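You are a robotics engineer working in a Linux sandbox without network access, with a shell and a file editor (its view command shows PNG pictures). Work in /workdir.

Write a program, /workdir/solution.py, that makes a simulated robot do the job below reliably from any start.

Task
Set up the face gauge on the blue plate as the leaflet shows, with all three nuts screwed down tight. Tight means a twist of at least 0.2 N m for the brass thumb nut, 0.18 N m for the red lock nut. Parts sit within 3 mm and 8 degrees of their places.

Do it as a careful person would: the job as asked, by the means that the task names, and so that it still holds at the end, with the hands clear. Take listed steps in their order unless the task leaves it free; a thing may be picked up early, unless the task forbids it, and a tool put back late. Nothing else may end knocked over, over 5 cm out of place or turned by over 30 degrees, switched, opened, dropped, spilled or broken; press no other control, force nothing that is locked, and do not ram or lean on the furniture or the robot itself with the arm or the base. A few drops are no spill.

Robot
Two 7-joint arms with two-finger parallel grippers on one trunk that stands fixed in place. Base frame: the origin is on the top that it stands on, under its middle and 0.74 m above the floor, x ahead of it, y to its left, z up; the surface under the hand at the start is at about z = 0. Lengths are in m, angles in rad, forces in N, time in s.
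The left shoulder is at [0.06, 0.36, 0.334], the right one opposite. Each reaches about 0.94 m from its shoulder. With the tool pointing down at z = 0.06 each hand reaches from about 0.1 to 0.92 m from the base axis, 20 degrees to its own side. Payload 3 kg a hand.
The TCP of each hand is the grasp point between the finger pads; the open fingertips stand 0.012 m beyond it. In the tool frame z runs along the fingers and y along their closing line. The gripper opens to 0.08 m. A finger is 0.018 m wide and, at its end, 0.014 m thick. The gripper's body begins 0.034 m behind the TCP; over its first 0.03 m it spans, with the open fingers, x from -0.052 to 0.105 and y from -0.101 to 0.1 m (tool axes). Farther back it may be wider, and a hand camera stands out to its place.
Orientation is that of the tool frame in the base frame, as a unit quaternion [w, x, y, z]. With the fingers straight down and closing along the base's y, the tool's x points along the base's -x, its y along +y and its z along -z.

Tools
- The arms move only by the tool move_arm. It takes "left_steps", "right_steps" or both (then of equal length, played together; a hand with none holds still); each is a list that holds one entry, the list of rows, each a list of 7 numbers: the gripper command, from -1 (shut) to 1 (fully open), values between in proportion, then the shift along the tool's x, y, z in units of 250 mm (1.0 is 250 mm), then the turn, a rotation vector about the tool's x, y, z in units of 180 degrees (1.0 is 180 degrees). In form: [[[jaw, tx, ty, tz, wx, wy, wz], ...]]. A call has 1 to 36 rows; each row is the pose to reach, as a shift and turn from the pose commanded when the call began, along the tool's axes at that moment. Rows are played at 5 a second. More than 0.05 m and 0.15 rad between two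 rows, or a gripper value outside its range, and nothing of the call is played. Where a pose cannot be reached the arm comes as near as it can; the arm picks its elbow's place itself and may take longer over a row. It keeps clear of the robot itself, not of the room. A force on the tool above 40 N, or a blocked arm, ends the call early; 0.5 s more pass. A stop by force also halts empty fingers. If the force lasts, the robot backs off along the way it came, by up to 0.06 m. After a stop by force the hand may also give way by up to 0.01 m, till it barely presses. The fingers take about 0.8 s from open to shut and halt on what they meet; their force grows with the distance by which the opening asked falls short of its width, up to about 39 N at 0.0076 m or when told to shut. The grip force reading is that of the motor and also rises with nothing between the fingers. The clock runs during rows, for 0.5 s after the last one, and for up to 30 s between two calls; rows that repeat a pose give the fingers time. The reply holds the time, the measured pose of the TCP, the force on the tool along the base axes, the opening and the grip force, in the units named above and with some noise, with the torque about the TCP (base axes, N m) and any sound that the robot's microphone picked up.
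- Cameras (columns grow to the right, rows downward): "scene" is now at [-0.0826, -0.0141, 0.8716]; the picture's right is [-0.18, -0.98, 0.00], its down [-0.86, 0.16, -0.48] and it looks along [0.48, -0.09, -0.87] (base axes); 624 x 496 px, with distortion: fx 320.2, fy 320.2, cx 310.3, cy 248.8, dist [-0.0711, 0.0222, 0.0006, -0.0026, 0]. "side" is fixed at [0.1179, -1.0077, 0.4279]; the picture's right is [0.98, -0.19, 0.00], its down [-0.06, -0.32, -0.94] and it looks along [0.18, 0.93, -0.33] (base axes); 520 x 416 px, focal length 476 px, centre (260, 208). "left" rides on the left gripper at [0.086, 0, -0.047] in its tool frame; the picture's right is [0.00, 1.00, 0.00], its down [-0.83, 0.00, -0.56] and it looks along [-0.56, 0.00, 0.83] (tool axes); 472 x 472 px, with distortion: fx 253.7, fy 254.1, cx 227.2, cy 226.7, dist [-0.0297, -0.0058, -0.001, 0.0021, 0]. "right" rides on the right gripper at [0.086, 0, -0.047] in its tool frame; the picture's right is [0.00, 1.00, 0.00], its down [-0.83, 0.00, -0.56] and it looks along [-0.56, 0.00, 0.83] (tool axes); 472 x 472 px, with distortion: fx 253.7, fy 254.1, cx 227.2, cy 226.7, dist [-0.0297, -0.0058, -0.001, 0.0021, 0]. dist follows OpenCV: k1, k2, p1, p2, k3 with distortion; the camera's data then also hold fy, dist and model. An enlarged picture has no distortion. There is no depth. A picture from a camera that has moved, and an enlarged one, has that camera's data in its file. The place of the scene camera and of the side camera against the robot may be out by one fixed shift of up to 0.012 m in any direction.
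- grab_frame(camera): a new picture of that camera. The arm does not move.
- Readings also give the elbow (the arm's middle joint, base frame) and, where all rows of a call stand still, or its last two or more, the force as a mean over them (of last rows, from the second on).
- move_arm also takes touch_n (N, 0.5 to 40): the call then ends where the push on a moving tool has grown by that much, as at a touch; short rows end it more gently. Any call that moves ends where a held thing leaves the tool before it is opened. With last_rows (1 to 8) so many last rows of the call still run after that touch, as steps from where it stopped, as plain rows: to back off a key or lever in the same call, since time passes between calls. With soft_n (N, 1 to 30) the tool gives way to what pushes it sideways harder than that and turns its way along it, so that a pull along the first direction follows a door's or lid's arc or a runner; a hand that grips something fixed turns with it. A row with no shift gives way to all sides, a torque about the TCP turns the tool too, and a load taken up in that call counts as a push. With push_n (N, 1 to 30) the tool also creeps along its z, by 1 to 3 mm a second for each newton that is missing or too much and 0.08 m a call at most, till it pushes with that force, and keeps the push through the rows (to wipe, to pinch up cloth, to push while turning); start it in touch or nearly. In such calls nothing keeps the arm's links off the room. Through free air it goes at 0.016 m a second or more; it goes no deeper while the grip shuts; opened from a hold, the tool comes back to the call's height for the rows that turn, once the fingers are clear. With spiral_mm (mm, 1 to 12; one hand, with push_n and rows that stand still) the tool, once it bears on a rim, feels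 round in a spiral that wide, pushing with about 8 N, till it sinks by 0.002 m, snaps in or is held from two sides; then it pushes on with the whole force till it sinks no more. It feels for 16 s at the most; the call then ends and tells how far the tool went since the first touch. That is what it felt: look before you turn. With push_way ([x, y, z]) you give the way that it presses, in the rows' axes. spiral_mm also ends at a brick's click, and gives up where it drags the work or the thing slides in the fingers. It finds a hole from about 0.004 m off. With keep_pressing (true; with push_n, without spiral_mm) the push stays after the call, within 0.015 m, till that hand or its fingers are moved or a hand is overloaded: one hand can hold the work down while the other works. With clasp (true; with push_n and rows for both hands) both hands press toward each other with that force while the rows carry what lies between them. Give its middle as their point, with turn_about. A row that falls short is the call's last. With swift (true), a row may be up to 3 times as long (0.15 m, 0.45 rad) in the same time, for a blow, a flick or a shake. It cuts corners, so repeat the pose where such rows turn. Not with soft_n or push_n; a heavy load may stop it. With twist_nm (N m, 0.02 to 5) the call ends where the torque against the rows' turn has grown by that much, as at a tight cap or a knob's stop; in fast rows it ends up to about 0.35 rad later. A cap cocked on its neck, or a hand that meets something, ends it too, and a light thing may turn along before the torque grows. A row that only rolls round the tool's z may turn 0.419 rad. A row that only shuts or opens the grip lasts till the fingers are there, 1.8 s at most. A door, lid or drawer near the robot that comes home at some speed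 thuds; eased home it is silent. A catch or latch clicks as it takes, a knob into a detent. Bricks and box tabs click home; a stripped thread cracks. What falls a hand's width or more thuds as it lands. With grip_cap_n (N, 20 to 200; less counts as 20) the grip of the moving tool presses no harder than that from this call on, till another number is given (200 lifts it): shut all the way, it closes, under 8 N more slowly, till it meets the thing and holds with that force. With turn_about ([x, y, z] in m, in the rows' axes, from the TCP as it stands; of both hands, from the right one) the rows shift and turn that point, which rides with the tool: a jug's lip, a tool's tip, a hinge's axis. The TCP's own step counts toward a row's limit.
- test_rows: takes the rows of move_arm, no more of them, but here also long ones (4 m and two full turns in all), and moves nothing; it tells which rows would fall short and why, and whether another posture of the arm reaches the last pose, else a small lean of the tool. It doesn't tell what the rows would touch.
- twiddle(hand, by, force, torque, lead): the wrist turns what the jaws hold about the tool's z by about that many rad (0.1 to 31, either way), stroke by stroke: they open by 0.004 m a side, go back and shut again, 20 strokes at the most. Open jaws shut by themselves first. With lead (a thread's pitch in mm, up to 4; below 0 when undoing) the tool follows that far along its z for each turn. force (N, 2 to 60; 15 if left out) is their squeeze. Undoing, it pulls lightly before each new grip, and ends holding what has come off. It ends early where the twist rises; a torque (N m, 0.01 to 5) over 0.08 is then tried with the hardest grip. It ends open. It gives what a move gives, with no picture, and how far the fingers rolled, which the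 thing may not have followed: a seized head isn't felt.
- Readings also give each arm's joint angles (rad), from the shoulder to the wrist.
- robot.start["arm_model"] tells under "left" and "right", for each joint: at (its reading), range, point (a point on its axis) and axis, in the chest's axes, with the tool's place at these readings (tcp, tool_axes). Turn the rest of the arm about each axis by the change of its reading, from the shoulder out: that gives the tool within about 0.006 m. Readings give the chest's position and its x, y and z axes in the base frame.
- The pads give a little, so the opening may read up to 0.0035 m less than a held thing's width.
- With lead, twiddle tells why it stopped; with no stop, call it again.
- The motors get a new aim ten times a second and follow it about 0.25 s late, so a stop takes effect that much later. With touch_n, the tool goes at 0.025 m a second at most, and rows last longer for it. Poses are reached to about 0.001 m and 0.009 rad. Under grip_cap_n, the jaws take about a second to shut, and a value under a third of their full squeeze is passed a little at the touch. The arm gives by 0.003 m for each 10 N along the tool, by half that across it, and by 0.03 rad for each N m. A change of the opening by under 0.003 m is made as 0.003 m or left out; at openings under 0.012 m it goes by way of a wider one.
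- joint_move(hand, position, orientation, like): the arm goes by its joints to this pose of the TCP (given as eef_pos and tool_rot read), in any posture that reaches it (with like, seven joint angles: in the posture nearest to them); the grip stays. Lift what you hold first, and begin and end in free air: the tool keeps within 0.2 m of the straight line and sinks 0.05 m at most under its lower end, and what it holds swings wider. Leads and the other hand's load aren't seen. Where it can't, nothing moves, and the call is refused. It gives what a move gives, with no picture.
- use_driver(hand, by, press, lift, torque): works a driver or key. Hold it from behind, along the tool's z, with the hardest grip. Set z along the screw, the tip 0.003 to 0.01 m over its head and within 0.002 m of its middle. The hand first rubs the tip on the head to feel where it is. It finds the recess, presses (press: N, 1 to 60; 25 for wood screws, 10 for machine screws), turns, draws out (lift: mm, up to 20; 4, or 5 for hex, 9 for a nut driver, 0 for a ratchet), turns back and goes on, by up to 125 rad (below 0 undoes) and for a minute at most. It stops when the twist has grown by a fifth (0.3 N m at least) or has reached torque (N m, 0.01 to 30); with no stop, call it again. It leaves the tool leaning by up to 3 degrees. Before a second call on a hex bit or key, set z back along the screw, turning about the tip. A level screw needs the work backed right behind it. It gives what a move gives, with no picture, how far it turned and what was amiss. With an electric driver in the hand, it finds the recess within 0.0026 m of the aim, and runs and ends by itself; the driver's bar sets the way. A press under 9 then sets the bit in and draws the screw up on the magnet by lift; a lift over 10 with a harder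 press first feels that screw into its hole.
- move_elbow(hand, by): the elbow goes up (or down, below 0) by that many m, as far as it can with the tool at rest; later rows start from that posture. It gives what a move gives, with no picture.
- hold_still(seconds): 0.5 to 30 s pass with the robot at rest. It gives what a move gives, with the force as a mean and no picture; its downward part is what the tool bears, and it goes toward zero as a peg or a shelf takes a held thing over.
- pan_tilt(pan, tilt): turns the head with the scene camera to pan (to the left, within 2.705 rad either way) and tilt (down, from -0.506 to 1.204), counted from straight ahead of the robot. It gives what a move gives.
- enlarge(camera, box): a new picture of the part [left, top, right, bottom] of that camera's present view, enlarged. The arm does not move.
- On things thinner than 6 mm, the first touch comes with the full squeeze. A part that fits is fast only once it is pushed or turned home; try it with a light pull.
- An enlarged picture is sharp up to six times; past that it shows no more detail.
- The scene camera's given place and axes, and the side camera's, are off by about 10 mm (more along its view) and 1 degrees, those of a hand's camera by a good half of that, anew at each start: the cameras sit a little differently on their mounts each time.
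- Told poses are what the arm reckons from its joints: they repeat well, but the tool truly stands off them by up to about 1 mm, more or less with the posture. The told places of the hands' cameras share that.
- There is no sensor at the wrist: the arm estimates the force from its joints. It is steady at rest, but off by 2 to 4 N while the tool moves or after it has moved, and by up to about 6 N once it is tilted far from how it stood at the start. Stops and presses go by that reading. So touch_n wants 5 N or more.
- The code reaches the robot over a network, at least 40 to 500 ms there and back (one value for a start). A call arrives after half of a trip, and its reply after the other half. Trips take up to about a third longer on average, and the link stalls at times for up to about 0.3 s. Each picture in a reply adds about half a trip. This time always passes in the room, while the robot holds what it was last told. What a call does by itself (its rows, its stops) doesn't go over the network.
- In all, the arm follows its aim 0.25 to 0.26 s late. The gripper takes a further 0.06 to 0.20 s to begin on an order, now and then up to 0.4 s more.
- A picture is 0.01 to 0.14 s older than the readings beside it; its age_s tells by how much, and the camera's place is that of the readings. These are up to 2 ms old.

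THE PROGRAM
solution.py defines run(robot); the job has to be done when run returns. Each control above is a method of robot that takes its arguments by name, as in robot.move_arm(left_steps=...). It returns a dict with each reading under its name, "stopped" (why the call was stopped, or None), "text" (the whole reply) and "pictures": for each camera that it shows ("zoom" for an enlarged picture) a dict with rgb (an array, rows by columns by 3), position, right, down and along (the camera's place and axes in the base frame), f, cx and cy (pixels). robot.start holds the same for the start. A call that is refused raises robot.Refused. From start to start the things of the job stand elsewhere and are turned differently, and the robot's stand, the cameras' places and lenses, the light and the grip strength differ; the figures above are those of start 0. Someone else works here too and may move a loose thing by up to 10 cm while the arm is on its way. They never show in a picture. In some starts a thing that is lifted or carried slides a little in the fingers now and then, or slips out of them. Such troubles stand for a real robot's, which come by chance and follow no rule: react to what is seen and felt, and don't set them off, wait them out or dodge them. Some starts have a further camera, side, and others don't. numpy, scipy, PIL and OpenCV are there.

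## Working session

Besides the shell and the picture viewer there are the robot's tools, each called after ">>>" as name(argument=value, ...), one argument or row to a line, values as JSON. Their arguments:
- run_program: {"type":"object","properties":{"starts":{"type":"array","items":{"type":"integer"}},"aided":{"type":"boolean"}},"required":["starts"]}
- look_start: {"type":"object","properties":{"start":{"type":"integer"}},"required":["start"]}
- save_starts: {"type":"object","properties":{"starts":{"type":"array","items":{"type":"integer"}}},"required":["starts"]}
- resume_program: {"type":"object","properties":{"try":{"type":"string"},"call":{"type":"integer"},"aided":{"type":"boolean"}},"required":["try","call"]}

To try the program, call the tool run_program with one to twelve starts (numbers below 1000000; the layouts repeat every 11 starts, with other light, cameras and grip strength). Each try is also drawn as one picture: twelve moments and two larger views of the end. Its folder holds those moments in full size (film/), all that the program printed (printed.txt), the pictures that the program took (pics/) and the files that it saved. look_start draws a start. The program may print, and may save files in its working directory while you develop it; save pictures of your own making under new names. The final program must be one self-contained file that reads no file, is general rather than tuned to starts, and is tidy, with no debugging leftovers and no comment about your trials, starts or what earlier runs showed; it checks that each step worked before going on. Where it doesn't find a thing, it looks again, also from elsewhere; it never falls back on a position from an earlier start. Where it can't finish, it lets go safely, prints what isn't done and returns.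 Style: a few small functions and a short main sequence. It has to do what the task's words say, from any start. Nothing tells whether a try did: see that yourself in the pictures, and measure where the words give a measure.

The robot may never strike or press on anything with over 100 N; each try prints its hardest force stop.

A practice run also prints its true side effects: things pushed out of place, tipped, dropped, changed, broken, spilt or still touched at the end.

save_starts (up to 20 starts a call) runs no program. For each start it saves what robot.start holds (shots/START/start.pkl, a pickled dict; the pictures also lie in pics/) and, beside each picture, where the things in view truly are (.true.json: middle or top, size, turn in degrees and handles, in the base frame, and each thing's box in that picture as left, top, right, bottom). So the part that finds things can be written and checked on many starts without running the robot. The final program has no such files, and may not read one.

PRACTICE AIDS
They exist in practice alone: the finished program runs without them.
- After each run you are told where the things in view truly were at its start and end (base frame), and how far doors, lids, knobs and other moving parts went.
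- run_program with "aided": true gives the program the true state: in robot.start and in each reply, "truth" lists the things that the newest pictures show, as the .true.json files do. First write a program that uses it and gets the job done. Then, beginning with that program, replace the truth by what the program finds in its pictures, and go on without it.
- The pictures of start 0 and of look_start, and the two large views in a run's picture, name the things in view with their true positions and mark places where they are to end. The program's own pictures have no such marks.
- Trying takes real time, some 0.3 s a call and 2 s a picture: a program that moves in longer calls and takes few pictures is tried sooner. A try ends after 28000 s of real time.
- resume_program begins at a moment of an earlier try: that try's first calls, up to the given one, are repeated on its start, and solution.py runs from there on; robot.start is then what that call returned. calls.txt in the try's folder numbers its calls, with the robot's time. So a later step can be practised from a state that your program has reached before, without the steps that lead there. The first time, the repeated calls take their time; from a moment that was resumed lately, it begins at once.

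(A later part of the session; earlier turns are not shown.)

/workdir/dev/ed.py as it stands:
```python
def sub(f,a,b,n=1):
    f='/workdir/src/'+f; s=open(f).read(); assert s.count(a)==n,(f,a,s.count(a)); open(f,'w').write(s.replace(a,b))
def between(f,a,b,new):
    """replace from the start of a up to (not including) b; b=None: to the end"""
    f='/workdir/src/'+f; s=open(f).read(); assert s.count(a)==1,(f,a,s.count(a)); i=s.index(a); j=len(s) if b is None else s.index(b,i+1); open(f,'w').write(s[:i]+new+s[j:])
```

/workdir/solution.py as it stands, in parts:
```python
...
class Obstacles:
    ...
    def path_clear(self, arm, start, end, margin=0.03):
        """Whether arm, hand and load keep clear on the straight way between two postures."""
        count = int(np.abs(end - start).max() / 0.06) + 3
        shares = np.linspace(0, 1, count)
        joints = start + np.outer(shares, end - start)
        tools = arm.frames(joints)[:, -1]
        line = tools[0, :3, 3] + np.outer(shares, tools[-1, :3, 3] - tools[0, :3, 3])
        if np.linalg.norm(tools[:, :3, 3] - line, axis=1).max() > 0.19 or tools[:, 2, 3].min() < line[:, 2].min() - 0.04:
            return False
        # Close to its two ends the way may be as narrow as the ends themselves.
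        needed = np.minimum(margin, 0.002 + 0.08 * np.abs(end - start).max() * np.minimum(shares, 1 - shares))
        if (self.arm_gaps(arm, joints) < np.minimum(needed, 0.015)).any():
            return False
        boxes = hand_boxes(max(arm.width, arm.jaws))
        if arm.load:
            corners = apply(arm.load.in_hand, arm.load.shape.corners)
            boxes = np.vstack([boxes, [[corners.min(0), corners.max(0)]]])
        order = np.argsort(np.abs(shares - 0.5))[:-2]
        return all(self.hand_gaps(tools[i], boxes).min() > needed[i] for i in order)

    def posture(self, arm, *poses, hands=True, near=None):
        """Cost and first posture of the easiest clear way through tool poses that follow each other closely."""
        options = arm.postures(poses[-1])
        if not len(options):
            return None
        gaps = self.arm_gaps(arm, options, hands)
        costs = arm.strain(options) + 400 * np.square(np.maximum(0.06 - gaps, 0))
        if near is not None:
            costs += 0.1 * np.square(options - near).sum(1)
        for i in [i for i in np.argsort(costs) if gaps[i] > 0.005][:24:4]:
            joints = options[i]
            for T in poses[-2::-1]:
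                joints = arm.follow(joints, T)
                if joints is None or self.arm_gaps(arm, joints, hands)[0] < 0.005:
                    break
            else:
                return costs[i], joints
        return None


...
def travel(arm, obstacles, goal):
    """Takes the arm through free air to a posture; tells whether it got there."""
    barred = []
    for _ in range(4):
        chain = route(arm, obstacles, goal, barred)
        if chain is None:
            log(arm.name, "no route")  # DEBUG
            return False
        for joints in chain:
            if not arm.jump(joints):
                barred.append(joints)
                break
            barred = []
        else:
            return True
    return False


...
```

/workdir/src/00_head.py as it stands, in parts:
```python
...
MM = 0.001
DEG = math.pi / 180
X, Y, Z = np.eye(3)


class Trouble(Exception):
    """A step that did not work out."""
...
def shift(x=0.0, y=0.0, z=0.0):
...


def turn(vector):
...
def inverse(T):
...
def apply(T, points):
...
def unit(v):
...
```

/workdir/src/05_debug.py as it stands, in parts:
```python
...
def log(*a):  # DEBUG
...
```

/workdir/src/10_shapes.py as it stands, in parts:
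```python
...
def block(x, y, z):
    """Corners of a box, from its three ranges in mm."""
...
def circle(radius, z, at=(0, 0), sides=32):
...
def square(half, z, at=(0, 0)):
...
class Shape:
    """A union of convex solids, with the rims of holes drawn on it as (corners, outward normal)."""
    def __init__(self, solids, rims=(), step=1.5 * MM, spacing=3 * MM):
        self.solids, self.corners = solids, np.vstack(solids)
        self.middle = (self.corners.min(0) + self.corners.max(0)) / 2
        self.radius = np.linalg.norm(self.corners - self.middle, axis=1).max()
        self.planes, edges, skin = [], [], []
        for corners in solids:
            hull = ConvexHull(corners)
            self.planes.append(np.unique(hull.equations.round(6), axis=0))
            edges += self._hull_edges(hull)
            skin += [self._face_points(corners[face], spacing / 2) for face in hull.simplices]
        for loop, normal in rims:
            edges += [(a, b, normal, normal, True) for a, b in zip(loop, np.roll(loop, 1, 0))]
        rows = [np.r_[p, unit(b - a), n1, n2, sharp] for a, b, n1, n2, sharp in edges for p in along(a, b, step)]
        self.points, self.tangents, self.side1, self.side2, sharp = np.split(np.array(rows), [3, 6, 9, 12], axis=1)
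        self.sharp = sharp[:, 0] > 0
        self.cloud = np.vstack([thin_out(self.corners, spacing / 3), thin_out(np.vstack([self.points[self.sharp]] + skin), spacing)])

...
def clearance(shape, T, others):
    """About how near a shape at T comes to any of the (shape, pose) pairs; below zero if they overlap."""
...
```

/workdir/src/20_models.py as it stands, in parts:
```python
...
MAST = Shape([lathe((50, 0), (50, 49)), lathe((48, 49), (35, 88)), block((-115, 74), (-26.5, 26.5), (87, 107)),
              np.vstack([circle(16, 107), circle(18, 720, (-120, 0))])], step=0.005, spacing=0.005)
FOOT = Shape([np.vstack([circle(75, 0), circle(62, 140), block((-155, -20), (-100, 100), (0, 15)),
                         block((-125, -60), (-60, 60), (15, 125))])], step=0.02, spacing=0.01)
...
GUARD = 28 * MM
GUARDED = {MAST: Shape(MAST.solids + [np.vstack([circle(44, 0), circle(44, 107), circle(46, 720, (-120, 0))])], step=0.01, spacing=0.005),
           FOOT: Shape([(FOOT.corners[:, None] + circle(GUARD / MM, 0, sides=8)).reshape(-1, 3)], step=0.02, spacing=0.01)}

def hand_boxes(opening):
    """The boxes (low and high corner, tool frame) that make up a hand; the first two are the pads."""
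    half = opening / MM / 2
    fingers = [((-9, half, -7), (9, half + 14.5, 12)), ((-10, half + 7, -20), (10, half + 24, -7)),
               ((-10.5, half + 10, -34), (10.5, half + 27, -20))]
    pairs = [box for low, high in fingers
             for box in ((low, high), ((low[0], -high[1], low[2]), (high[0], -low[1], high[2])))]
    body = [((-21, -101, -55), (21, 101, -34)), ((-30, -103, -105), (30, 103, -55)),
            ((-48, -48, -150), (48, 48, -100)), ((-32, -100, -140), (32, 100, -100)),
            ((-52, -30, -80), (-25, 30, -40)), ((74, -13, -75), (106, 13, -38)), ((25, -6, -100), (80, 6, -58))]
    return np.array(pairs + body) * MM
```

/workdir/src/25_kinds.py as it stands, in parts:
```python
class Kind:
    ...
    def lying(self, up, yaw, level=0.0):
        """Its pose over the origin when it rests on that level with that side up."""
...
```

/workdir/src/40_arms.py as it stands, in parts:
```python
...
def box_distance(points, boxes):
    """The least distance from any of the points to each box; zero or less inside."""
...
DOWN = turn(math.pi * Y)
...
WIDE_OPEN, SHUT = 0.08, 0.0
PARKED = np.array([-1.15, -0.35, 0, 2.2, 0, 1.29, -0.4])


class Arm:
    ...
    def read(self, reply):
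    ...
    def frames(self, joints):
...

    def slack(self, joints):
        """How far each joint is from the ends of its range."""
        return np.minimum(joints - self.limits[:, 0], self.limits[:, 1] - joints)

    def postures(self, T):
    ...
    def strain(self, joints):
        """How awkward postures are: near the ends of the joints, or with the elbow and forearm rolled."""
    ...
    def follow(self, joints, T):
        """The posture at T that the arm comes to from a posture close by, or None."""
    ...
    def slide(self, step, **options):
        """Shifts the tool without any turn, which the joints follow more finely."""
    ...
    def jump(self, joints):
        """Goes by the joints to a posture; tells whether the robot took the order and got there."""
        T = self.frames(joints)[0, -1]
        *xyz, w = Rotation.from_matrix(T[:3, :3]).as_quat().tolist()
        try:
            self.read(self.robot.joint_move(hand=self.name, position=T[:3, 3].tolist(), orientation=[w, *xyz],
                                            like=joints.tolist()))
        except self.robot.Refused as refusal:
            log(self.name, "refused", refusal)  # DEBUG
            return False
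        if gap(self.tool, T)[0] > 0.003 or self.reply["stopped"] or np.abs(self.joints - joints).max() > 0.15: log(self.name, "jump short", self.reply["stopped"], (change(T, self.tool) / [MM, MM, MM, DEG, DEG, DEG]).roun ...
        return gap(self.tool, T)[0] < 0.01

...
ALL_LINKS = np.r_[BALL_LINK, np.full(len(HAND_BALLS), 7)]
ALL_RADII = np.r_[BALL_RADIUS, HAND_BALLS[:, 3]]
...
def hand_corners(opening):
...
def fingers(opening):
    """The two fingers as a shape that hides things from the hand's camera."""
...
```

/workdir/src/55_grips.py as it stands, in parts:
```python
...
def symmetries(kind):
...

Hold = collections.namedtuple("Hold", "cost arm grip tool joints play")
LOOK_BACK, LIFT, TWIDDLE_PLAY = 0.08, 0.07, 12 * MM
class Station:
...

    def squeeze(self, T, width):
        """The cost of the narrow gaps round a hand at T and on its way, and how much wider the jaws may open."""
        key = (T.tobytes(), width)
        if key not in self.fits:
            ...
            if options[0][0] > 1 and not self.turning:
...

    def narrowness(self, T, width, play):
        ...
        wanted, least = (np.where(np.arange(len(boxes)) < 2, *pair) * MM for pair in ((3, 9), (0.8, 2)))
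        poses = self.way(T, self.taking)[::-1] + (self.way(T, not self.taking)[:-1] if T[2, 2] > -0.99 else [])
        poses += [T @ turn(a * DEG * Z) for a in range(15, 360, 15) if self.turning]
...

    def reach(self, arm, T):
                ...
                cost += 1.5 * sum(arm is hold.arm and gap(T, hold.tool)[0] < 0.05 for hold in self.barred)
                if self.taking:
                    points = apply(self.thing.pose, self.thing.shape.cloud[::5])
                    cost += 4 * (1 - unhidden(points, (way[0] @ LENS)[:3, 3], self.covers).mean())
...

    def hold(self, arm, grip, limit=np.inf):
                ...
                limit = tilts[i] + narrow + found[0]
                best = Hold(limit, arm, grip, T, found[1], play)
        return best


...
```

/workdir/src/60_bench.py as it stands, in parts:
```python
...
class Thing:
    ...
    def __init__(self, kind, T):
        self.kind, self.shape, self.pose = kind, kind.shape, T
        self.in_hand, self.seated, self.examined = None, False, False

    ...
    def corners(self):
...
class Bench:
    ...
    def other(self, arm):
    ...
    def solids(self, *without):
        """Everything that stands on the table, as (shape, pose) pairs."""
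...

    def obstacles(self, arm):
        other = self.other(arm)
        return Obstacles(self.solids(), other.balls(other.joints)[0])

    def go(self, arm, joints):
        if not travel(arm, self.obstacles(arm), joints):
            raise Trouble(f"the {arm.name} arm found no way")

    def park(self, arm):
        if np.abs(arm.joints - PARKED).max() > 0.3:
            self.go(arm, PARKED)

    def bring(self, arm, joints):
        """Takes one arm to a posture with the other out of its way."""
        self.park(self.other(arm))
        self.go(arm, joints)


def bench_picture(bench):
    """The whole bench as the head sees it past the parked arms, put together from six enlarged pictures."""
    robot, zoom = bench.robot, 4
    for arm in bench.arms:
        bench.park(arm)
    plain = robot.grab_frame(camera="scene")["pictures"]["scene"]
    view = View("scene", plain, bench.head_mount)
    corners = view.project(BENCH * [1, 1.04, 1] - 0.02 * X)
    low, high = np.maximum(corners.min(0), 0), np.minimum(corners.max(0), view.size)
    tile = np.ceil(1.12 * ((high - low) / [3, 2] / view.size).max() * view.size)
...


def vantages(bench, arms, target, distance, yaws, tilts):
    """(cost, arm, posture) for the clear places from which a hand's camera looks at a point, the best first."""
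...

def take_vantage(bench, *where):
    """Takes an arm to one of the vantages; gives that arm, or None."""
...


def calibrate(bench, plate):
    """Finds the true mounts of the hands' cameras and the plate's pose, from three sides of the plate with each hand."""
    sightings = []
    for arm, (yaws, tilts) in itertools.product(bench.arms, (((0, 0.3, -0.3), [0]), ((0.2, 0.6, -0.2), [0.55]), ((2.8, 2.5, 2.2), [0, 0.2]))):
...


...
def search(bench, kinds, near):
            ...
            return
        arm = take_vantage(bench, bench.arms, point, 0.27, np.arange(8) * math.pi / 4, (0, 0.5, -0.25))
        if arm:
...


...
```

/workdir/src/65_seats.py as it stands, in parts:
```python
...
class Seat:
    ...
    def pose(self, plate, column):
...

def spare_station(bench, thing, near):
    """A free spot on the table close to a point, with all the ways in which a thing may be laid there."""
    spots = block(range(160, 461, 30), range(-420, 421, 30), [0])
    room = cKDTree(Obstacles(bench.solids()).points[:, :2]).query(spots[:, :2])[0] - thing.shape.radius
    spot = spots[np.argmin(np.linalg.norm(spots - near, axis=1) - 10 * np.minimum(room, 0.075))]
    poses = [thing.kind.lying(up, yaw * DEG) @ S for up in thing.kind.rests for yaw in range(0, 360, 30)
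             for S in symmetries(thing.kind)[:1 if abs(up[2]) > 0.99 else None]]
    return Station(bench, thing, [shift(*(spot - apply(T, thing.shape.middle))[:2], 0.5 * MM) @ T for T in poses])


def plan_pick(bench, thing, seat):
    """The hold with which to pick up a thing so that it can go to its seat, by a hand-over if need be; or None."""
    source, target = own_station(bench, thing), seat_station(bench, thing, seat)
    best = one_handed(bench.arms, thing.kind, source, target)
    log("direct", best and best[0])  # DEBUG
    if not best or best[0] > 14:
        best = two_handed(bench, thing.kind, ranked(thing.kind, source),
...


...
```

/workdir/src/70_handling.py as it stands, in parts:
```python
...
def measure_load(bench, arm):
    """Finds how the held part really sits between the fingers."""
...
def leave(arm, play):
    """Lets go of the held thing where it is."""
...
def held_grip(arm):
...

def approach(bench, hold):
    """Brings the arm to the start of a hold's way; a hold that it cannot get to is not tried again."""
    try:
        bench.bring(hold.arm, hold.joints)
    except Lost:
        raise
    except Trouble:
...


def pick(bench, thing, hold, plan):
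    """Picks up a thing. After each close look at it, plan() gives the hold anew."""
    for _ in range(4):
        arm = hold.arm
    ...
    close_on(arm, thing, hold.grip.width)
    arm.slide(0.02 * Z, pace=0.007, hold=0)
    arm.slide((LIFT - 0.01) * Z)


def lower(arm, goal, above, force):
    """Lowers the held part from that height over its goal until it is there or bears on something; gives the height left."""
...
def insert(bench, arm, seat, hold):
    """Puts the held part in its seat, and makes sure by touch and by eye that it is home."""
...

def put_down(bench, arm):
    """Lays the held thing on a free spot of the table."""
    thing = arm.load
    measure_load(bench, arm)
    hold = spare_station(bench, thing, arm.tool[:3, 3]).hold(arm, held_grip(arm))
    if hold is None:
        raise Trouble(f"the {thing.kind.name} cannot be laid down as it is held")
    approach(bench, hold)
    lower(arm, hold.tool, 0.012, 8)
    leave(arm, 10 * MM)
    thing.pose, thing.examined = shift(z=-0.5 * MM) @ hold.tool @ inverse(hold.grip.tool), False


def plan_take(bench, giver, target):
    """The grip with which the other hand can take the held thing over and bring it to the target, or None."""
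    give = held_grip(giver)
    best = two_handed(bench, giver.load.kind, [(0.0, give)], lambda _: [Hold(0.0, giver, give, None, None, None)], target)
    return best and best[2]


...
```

View /workdir/runs/018_start202/film.png

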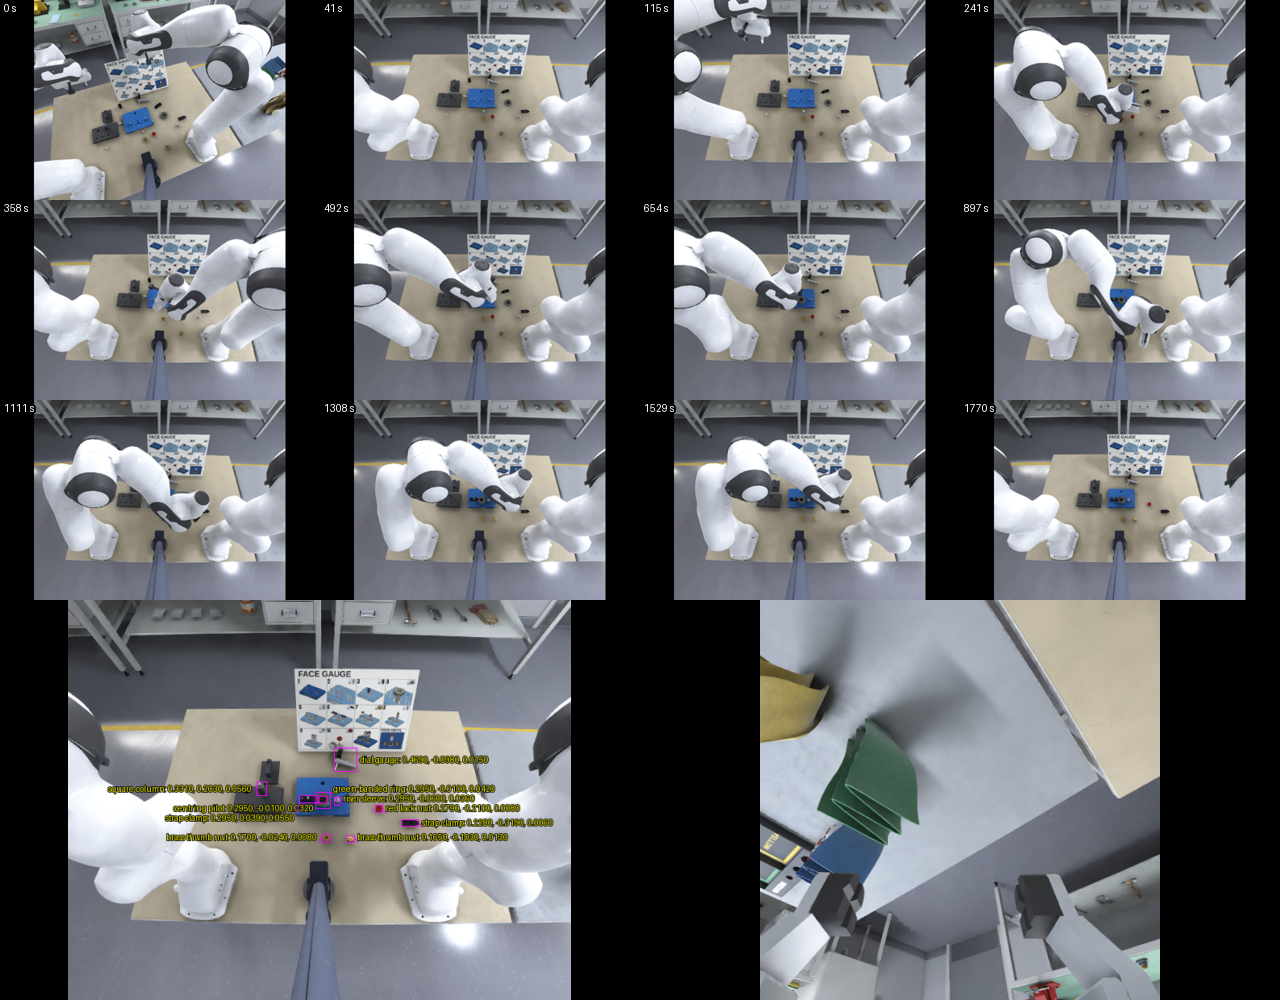

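```bash
cd /workdir && export OMP_NUM_THREADS=1 && cat > src/50_world.py <<'E'


# ---------------------------------------------------------------- keeping clear

class Obstacles:
    """The table, clouds of points on all that stands on it and on what the robot guards, and the balls of the other arm."""

    def __init__(self, solids, other=None):
        self.points, self.other = np.vstack([apply(T, shape.cloud) for shape, T in solids]), other
        guarded = np.vstack([apply(T, GUARDED[shape].cloud) for shape, T in solids if shape in GUARDED])
        self.clouds = [(cKDTree(self.points), 0.0), (cKDTree(guarded), GUARD)]

    def box_gaps(self, T, boxes, hand=True):
        """How near each of some boxes in the frame T comes to the table, to a thing and, for a hand, to the guard."""
        gaps = T[2, 3] + np.minimum(boxes[:, 0] * T[2, :3], boxes[:, 1] * T[2, :3]).sum(1)
        gaps[:2] += hand * 1.5 * MM
        middle, half = (boxes.max((0, 1)) + boxes.min((0, 1))) / 2, np.ptp(boxes, axis=(0, 1)) / 2
        for tree, guard in self.clouds[:1 + hand]:
            near = tree.query_ball_point(apply(T, middle), np.linalg.norm(half) + guard + 0.015, return_sorted=False)
            near = apply(inverse(T), tree.data[near])
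            gaps = np.minimum(gaps, box_distance(near[(np.abs(near - middle) < half + guard + 0.03).all(1)], boxes) - guard)
        return gaps

    def hand_gaps(self, arm, T):
        """The gaps round each part of an arm's hand at T, and round its load."""
        gaps = self.box_gaps(T, hand_boxes(max(arm.width, arm.jaws)))
        return np.r_[gaps, self.box_gaps(T @ arm.load.in_hand, arm.load.shape.boxes, hand=False)] if arm.load else gaps

    def arm_gaps(self, arm, joints, hands=True):
        """How near the arm comes to things, to the guard, to itself and to the other arm, for rows of postures."""
        balls, outer = arm.balls(joints), (ALL_LINKS >= 2) & (ALL_LINKS < 7)
        gaps = [(np.minimum(tree.query(balls[:, outer], distance_upper_bound=0.16)[0] - guard, balls[:, outer, 2]) - ALL_RADII[outer]).min(1)
                for tree, guard in self.clouds]
        gaps.append(ball_gaps(balls, ALL_LINKS >= 5, balls, ALL_LINKS < 2))
        if self.other is not None:
            gaps.append(ball_gaps(balls, ALL_LINKS < 7 + hands, self.other[None], ALL_LINKS == 7))
            gaps.append(ball_gaps(balls, ALL_LINKS <= 7, self.other[None], ALL_LINKS < 7))
        return np.transpose(gaps)

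    def path_clear(self, arm, start, end):
        """Whether arm, hand and load keep clear on the straight way between two postures."""
        span = np.abs(end - start).max()
        shares = np.linspace(0, 1, int(span / 0.06) + 3)[:, None]
        joints = start + shares * (end - start)
        tools = arm.frames(joints)[:, -1]
        line = tools[0, :3, 3] + shares * (tools[-1, :3, 3] - tools[0, :3, 3])
        if np.linalg.norm(tools[:, :3, 3] - line, axis=1).max() > 0.18 or tools[:, 2, 3].min() < line[:, 2].min() - 0.04:
            return False

        def needed(at_start, margin):
            """Close to its two ends the way may be narrow, and at first as narrow as it is."""
            leaving = np.minimum(at_start - MM, 2 * MM) + 0.08 * span * shares
            return np.minimum(leaving, np.minimum(margin, 2 * MM + 0.08 * span * (1 - shares)))

        gaps = self.arm_gaps(arm, joints)
        if (gaps < needed(gaps[0], 0.015)).any():
            return False
        least = needed(self.hand_gaps(arm, tools[0]), 0.025)
        return all((self.hand_gaps(arm, tools[i]) > least[i]).all() for i in np.argsort(np.abs(shares[:, 0] - 0.5)))

    def posture(self, arm, *poses, hands=True, near=None):
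        """Cost and first posture of the easiest clear way through tool poses that follow each other closely."""
        options = arm.postures(poses[-1])
        if not len(options):
            return None
        gaps = self.arm_gaps(arm, options, hands).min(1)
        costs = arm.strain(options) + 400 * np.square(np.maximum(0.06 - gaps, 0))
        if near is not None:
            costs += 0.1 * np.square(options - near).sum(1)
        for i in [i for i in np.argsort(costs) if gaps[i] > 0.005][:32:4]:
            joints = options[i]
            for T in poses[-2::-1]:
                joints = arm.follow(joints, T)
                if joints is None or self.arm_gaps(arm, joints, hands).min() < 0.005:
                    break
            else:
                return costs[i], joints
        return None


def ball_gaps(balls, chosen, others, others_chosen):
    """For rows of balls, the least gap beyond the guard's between those chosen from two sets."""
    spans = np.linalg.norm(balls[:, chosen, None] - others[:, None, others_chosen], axis=-1)
    return (spans - ALL_RADII[chosen, None] - ALL_RADII[others_chosen]).min((1, 2)) - GUARD


def waypoints(arm, obstacles, goal):
    """Postures that may help on the way to a goal: above its two ends and between them, and out in the open."""
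    between = [arm.joints + share * (goal - arm.joints) for share in (0, 0.35, 0.65, 1)]
    wishes = [(shift(z=lift) @ arm.frames(joints)[0, -1], joints) for joints in between for lift in (0.05, 0.12, 0.22)]
    wishes += [(shift(x, arm.side * y, 0.36) @ turn(-arm.side * yaw * Z) @ DOWN, None)
               for x, y, yaw in itertools.product((0.3, 0.42), (0.1, 0.4), (0, 100 * DEG))]
    return [found[1] for found in (obstacles.posture(arm, T, near=near) for T, near in wishes) if found]


def detours(arm, obstacles, goal):
    """Clear postures scattered round the two ends of a way and its middle."""
    centres = arm.joints + np.repeat((0, 0, 0.5, 1), 50)[:, None] * (goal - arm.joints)
    joints = RANDOM.permutation(centres + RANDOM.normal(size=centres.shape) * RANDOM.uniform(0.05, 0.5, (len(centres), 1)))
    joints = joints[(arm.slack(joints).min(1) > 0.1) & (obstacles.arm_gaps(arm, joints).min(1) > 0.015)]
    clear = (posture for posture in joints if obstacles.hand_gaps(arm, arm.frames(posture)[0, -1]).min() > 0.02)
    return list(itertools.islice(clear, 24))


def shortest_chain(arm, obstacles, nodes, refused):
    """The shortest clear chain of postures from the first of the nodes to the last, or None."""
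    steps = np.array(nodes) - np.array(nodes)[:, None]
    lengths, passed = np.linalg.norm(steps, axis=-1) + 0.5, set()
    for posture in refused:
        lengths[0, unit(steps[0]) @ unit(posture - nodes[0]) > 0.9] = np.inf
    for _ in range(250):
        total, before = dijkstra(lengths, indices=0, return_predecessors=True)
        if not np.isfinite(total[-1]):
            break
        chain = [len(nodes) - 1]
        while chain[0]:
            chain.insert(0, before[chain[0]])
        for leg in zip(chain, chain[1:]):
            if leg not in passed and not obstacles.path_clear(arm, nodes[leg[0]], nodes[leg[1]]):
                lengths[leg] = np.inf
                break
            passed.add(leg)
        else:
            return [nodes[i] for i in chain[1:]]
    return None


def route(arm, obstacles, goal, refused):
    """A clear chain of postures to the goal that does not set out toward one that the robot has refused; or None."""
    chain = shortest_chain(arm, obstacles, [arm.joints, goal], refused)
    helps = [] if chain else waypoints(arm, obstacles, goal)
    for attempt in range(3):
        if not chain:
            more = detours(arm, obstacles, goal) if attempt else []
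            chain = shortest_chain(arm, obstacles, [arm.joints, *helps, *more, goal], refused)
    return chain


def travel(arm, obstacles, goal):
    """Takes the arm through free air to a posture; tells whether it got there."""
    refused = []
    for _ in range(10):
        chain = route(arm, obstacles, goal, refused)
        if chain is None:
            log(arm.name, "no route", arm.joints, goal)  # DEBUG
            return False
        for joints in chain:
            if not arm.jump(joints):
                refused.append(joints)
                break
            refused = []
        else:
            return True
    return False
E
python - <<'E'
exec(open('/workdir/dev/ed.py').read())
between('20_models.py','GUARDED = {','\n\ndef hand_boxes','GUARDED = {MAST: Shape([np.vstack([circle(16, 0), MAST.solids[-1]])], step=0.01, spacing=0.008), FOOT: FOOT}\n')
sub('10_shapes.py','''        self.radius = np''','''        self.boxes = np.array([(corners.min(0), corners.max(0)) for corners in solids])
        self.radius = np''')
sub('00_head.py','X, Y, Z = np.eye(3)\n','X, Y, Z = np.eye(3)\nRANDOM = np.random.default_rng(0)\n')
sub('40_arms.py','''PARKED = np.array([-1.15, -0.35, 0, 2.2, 0, 1.29, -0.4])
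''','''# Where an idle arm waits: out to its side, or up high when the other has work before its foot.
PARKED, RAISED = np.array([(-1.15, -0.35, 0, 2.2, 0, 1.29, -0.4), (0.2, -0.6, 0, 1.55, 0, 1.6, 0)])
''')
sub('40_arms.py','''    def slack(self, joints):''','''    def aside(self, point):
        """The posture in which this arm leaves the most room for the other to work at a point."""
        x, y, _ = point - self.foot[:3, 3]
        return RAISED if math.hypot(x, y) < 0.3 and -self.side * y < 0.8 * x else PARKED

    def slack(self, joints):''')
sub('40_arms.py','''log(self.name, "refused", refusal)''','''log(self.name, "refused", str(refusal)[:30], self.joints.round(2), joints.round(2))''')
E
grep -n "hand_gaps\|arm_gaps\|PARKED\|\.park(\|\.bring(\|\.tree" src/5[5-9]* src/[6-9]*
```

```text
src/55_grips.py:58:        self.obstacles = {arm: Obstacles(self.covers, bench.other(arm).balls(PARKED)[0]) for arm in bench.arms}
src/55_grips.py:92:            gaps = np.minimum(gaps, obstacles.hand_gaps(place, boxes))
src/55_grips.py:228:            if all(postures) and min(room.hand_gaps(tool, hand_boxes(0.04)).min() for _, way in ways for tool in way) > 0.025:
src/60_bench.py:59:        if np.abs(arm.joints - PARKED).max() > 0.3:
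src/60_bench.py:60:            self.go(arm, PARKED)
src/60_bench.py:64:        self.park(self.other(arm))
src/60_bench.py:72:        bench.park(arm)
src/60_bench.py:98:        room = Obstacles(solids, bench.other(arm).balls(PARKED)[0])
src/60_bench.py:102:            posture = room.posture(arm, T, near=arm.joints) if room.hand_gaps(T, hand_boxes(WIDE_OPEN)).min() > 0.015 else None
src/60_bench.py:111:        bench.park(bench.other(arm))
src/70_handling.py:140:        bench.bring(hold.arm, hold.joints)
src/70_handling.py:278:    bench.park(taker)
src/70_handling.py:300:    bench.park(giver)
src/90_main.py:10:                bench.park(arm)
```

```bash
cd /workdir && export OMP_NUM_THREADS=1 && python - <<'E'
exec(open('/workdir/dev/ed.py').read())
sub('50_world.py','''    chain = shortest_chain(arm, obstacles, [arm.joints, goal], refused)
''','''    if min(obstacles.arm_gaps(arm, goal).min(), obstacles.hand_gaps(arm, arm.frames(goal)[0, -1]).min()) < 2 * MM:
        return None
    chain = shortest_chain(arm, obstacles, [arm.joints, goal], refused)
''')
between('55_grips.py','Hold = collections','    def squeeze(self','''Hold = collections.namedtuple("Hold", "cost arm grip tool joints play station", defaults=[None] * 4)
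LOOK_BACK, LIFT, TWIDDLE_PLAY = 0.08, 0.07, 12 * MM


def way_up(thing, covers):
    """The shifts that lift a thing: straight up, or slanting if something hangs over it."""
    ways = [np.vstack([0 * Z, 0.02 * Z + np.outer(np.linspace(0, LIFT - 0.01, 5), unit(Z + slant))])
            for slant in (0 * Z, *circle(400, 0, sides=8), *circle(900, 0, sides=8))]
    return max(ways, key=lambda way: min(0.012, *(clearance(thing.shape, pose(step) @ thing.pose, covers) for step in way[2:])))


class Station:
    """A place where a part is to be taken or left, in any of some poses, and the holds that work there."""

    def __init__(self, bench, thing, poses, depth=0.0, taking=False, turning=False, costs=0.0):
        self.thing, self.poses, self.taking, self.turning, self.costs = thing, np.array(poses), taking, turning, costs
        self.covers, self.spot = bench.solids(thing), apply(poses[0], thing.shape.middle)
        self.rise = way_up(thing, self.covers) if taking else np.outer(np.linspace(0, depth + LIFT, 6), Z)
        self.obstacles = {arm: bench.room(arm, self.spot, thing) for arm in bench.arms}
        self.barred, self.reaches, self.fits = bench.barred, {}, {}

    def way(self, T, empty):
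        """Tool poses on the way to or from T, the farthest first: along the fingers when empty, else upward."""
        if empty:
            return [T @ shift(z=-back) for back in (LOOK_BACK, 0.05, 0.03, 0.015, 0)]
        return [pose(step) @ T for step in self.rise[::-1]]

    def tilts(self, grip):
        """For each pose, the cost of the tool's lean; infinite where the hand would be in the table."""
        tools = self.poses @ grip.tool
        lowest = (tools[:, 2, :3] @ hand_corners(grip.width).T).min(1) + tools[:, 2, 3]
        leans, off_axis = np.arccos(np.clip(-tools[:, 2, 2], -1, 1)), np.square(grip.tool[:2, 3] / (2.5 * MM)).sum()
        costs = self.costs + np.square(leans / 0.5) + self.turning * off_axis
        return np.where((lowest > 0.6 * MM) & (leans < (0.1 if self.turning else 1.6)), costs, np.inf)

''')
sub('55_grips.py','''if T[2, 2] > -0.99 else [])''','''if T[2, 2] > -0.99 or self.rise[-1, :2].any() else [])''')
sub('55_grips.py','obstacles.hand_gaps(place, boxes)','obstacles.box_gaps(place, boxes)')
sub('55_grips.py','''                if self.taking:
                    points''','''                if T[2, 2] > -0.99:
                    cost += 5 * (not self.obstacles[arm].posture(arm, self.way(T, not self.taking)[0], T, near=joints))
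                if self.taking:
                    points''')
sub('55_grips.py','best = Hold(limit, arm, grip, T, found[1], play)','best = Hold(limit, arm, grip, T, found[1], play, self)')
sub('55_grips.py','room.hand_gaps(tool, hand_boxes(0.04))','room.box_gaps(tool, hand_boxes(0.04))')
between('60_bench.py','    def obstacles(self, arm):','\n\ndef bench_picture','''    def obstacles(self, arm):
        other = self.other(arm)
        return Obstacles(self.solids(), other.balls(other.joints)[0])

    def room(self, arm, point, *without):
        """The obstacles for an arm that works at a point while the other keeps aside."""
        other = self.other(arm)
        return Obstacles(self.solids(*without), other.balls(other.aside(point))[0])

    def go(self, arm, joints):
        if not travel(arm, self.obstacles(arm), joints):
            raise Trouble(f"the {arm.name} arm found no way")

    def park(self, arm):
        if not arm.is_at(PARKED) and not arm.is_at(RAISED):
            self.go(arm, PARKED)

    def bring(self, arm, joints, point):
        """Takes one arm to a posture for work at a point, with the other out of its way; tells whether it got there."""
        other = self.other(arm)
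        self.park(other)
        if not other.is_at(other.aside(point)) and self.obstacles(arm).arm_gaps(arm, joints)[0, 3:].min() < 0.06:
            if not travel(other, self.obstacles(other), other.aside(point)):
                self.park(arm)
                self.go(other, other.aside(point))
        return travel(arm, self.obstacles(arm), joints)
''')
sub('60_bench.py','''        room = Obstacles(solids, bench.other(arm).balls(PARKED)[0])
''','''        room = bench.room(arm, target)
''')
sub('60_bench.py','room.hand_gaps(T, hand_boxes(WIDE_OPEN))','room.box_gaps(T, hand_boxes(WIDE_OPEN))')
between('60_bench.py','def take_vantage','\n\ndef calibrate','''def take_vantage(bench, arms, target, distance, yaws=np.arange(8) * math.pi / 4, tilts=(0, 0.45, -0.25)):
    """Takes one of these arms to a vantage; gives that arm, or None."""
    options = vantages(bench, arms, target, distance, yaws, tilts)[:3]
    return next((arm for _, arm, joints in options if bench.bring(arm, joints, target)), None)
''')
sub('60_bench.py','point, 0.27, np.arange(8) * math.pi / 4, (0, 0.5, -0.25))','point, 0.27)')
sub('40_arms.py','''    def aside(self, point):''','''    def is_at(self, joints):
        return np.abs(self.joints - joints).max() < 0.3

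    def aside(self, point):''')
between('70_handling.py','def approach(bench, hold):','\n\ndef pick(','''def approach(bench, hold):
    """Brings the arm to the start of a hold's way; a hold that it cannot get to is not tried again."""
    if not bench.bring(hold.arm, hold.joints, hold.station.spot):
        bench.barred.append(hold)
        raise Trouble(f"the {hold.arm.name} arm found no way")
''')
sub('70_handling.py','''    arm.slide(0.02 * Z, pace=0.007, hold=0)
    arm.slide((LIFT - 0.01) * Z)
''','''    arm.slide(hold.station.rise[1], pace=0.007, hold=0)
    arm.slide(hold.station.rise[-1] - hold.station.rise[1])
''')
sub('70_handling.py','[Hold(0.0, giver, give, None, None, None)]','[Hold(0.0, giver, give)]')
between('65_seats.py','def spare_station','\n\ndef plan_pick','''def spare_station(bench, thing, near):
    """A free spot on the table a little way from a point, with all the ways in which a thing may be laid there."""
    spots = block(range(190, 461, 30), range(-420, 421, 30), [0])
    room = cKDTree(Obstacles(bench.solids()).points[:, :2]).query(spots[:, :2])[0] - thing.shape.radius
    spot = spots[np.argmin(np.abs(np.linalg.norm((spots - near)[:, :2], axis=1) - 0.06) - 10 * np.minimum(room, 0.09))]
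    rests = [shift(z=0.5 * MM) @ thing.kind.lying(up, 0) @ S for up in thing.kind.rests
             for S in symmetries(thing.kind)[:1 if abs(up[2]) > 0.99 else None]]
    options = [(T, 0) for T in rests] + [(shift(z=2 * MM) @ T, 4) for T in rests if thing.in_hand is not None]
    if thing.in_hand is not None:
        # As a last resort it is let go just over the table, however it hangs from the fingers.
        reach = max(apply(thing.in_hand, thing.shape.corners)[:, 2].max(), 0.012)
        options.append((shift(z=reach + 2 * MM) @ DOWN @ thing.in_hand, 20))
    options = [(turn(yaw * DEG * Z) @ T, cost) for T, cost in options for yaw in range(0, 360, 30)]
    poses = [shift(*(spot - apply(T, thing.shape.middle))[:2]) @ T for T, _ in options]
    return Station(bench, thing, poses, costs=np.array([cost for _, cost in options]))
''')
between('70_handling.py','def put_down(bench, arm):','\n\ndef plan_take','''def put_down(bench, arm):
    """Lays the held thing on a free spot of the table."""
    thing = arm.load
    measure_load(bench, arm)
    hold = spare_station(bench, thing, arm.tool[:3, 3]).hold(arm, held_grip(arm))
    if hold is None:
        bench.barred.clear()
        raise Trouble(f"there is no room to lay the {thing.kind.name} down")
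    approach(bench, hold)
    lower(arm, hold.tool, 0.012, 8)
    leave(arm, 10 * MM)
    thing.pose, thing.examined, thing.misses = hold.tool @ inverse(hold.grip.tool), False, 0
    thing.pose[2, 3] -= thing.corners()[:, 2].min()
''')
sub('60_bench.py','self.in_hand, self.seated, self.examined = None, False, False','self.in_hand, self.seated, self.examined, self.misses = None, False, False, 0')
E
sed -n '/^def sight_seat/,/^# ---.*taking/p' src/70_handling.py | head -5
```

```text
def sight_seat(bench, arm, seat):
    """The seat's pose as this arm has it from where it is now."""
    held, spot = (arm.load.shape, arm.tool @ arm.load.in_hand), seat_pose(bench, seat)[:3, 3]
    view = arm.look([spot, apply(bench.plate, PLATE.middle * [1, 1, 0])], border=0.075)
    covers = [held] + [solid for solid in bench.solids() if solid[0] is not PLATE]
```

```bash
cd /workdir && wc -l src/* && ls dev runs
```

```text
   102 src/00_head.py
    14 src/05_debug.py
   101 src/10_shapes.py
    63 src/20_models.py
    43 src/25_kinds.py
   178 src/30_vision.py
   218 src/35_finding.py
   242 src/40_arms.py
   156 src/50_world.py
   241 src/55_grips.py
   207 src/60_bench.py
    76 src/65_seats.py
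   298 src/70_handling.py
   111 src/80_job.py
    27 src/90_main.py
  2077 total
dev:
all11.sh
base0.py
cal8.pkl
collect.py
collect2.py
ed.py
exp1.py
exp2.py
exp3.py
exp4.py
exp5.py
harness.py
kin0.py
lay_0.pkl
lay_1.pkl
lay_10.pkl
lay_2.pkl
lay_3.pkl
lay_4.pkl
lay_5.pkl
lay_6.pkl
lay_7.pkl
lay_8.pkl
lay_9.pkl
layouts.pkl
mklayouts.py
mkstate.py
plate_fit.pkl
show.py
src_bak_018
state.py
t1.py
t10.py
t11.py
t12.py
t13.py
t14.py
t15.py
t16.py
t17.py
t18.py
t19.py
t2.py
t20.py
t21.py
t22.py
t23.py
t24.py
t25.py
t26.py
t27.py
t28.py
t29.py
t3.py
t30.py
t31.py
t32.py
t4.py
t40.py
t41.py
t42.py
t43.py
t44.py
t45.py
t46.py
t5.py
t6.py
t7.py
t8.py
t9.py
tools.py
truth.py
truth_data.py

runs:
002_start0
003_start0
004_start0
006_start0
007_start1
008_start1
009_start110
009_start111
009_start112
009_start113
009_start114
009_start115
009_start116
009_start117
009_start118
009_start119
009_start120
010_start10
011_start10
012_start10
013_start10
014_start10
015_start10
016_start10
017_start10
018_start198
018_start199
018_start201
018_start202
018_start203
018_start204
```

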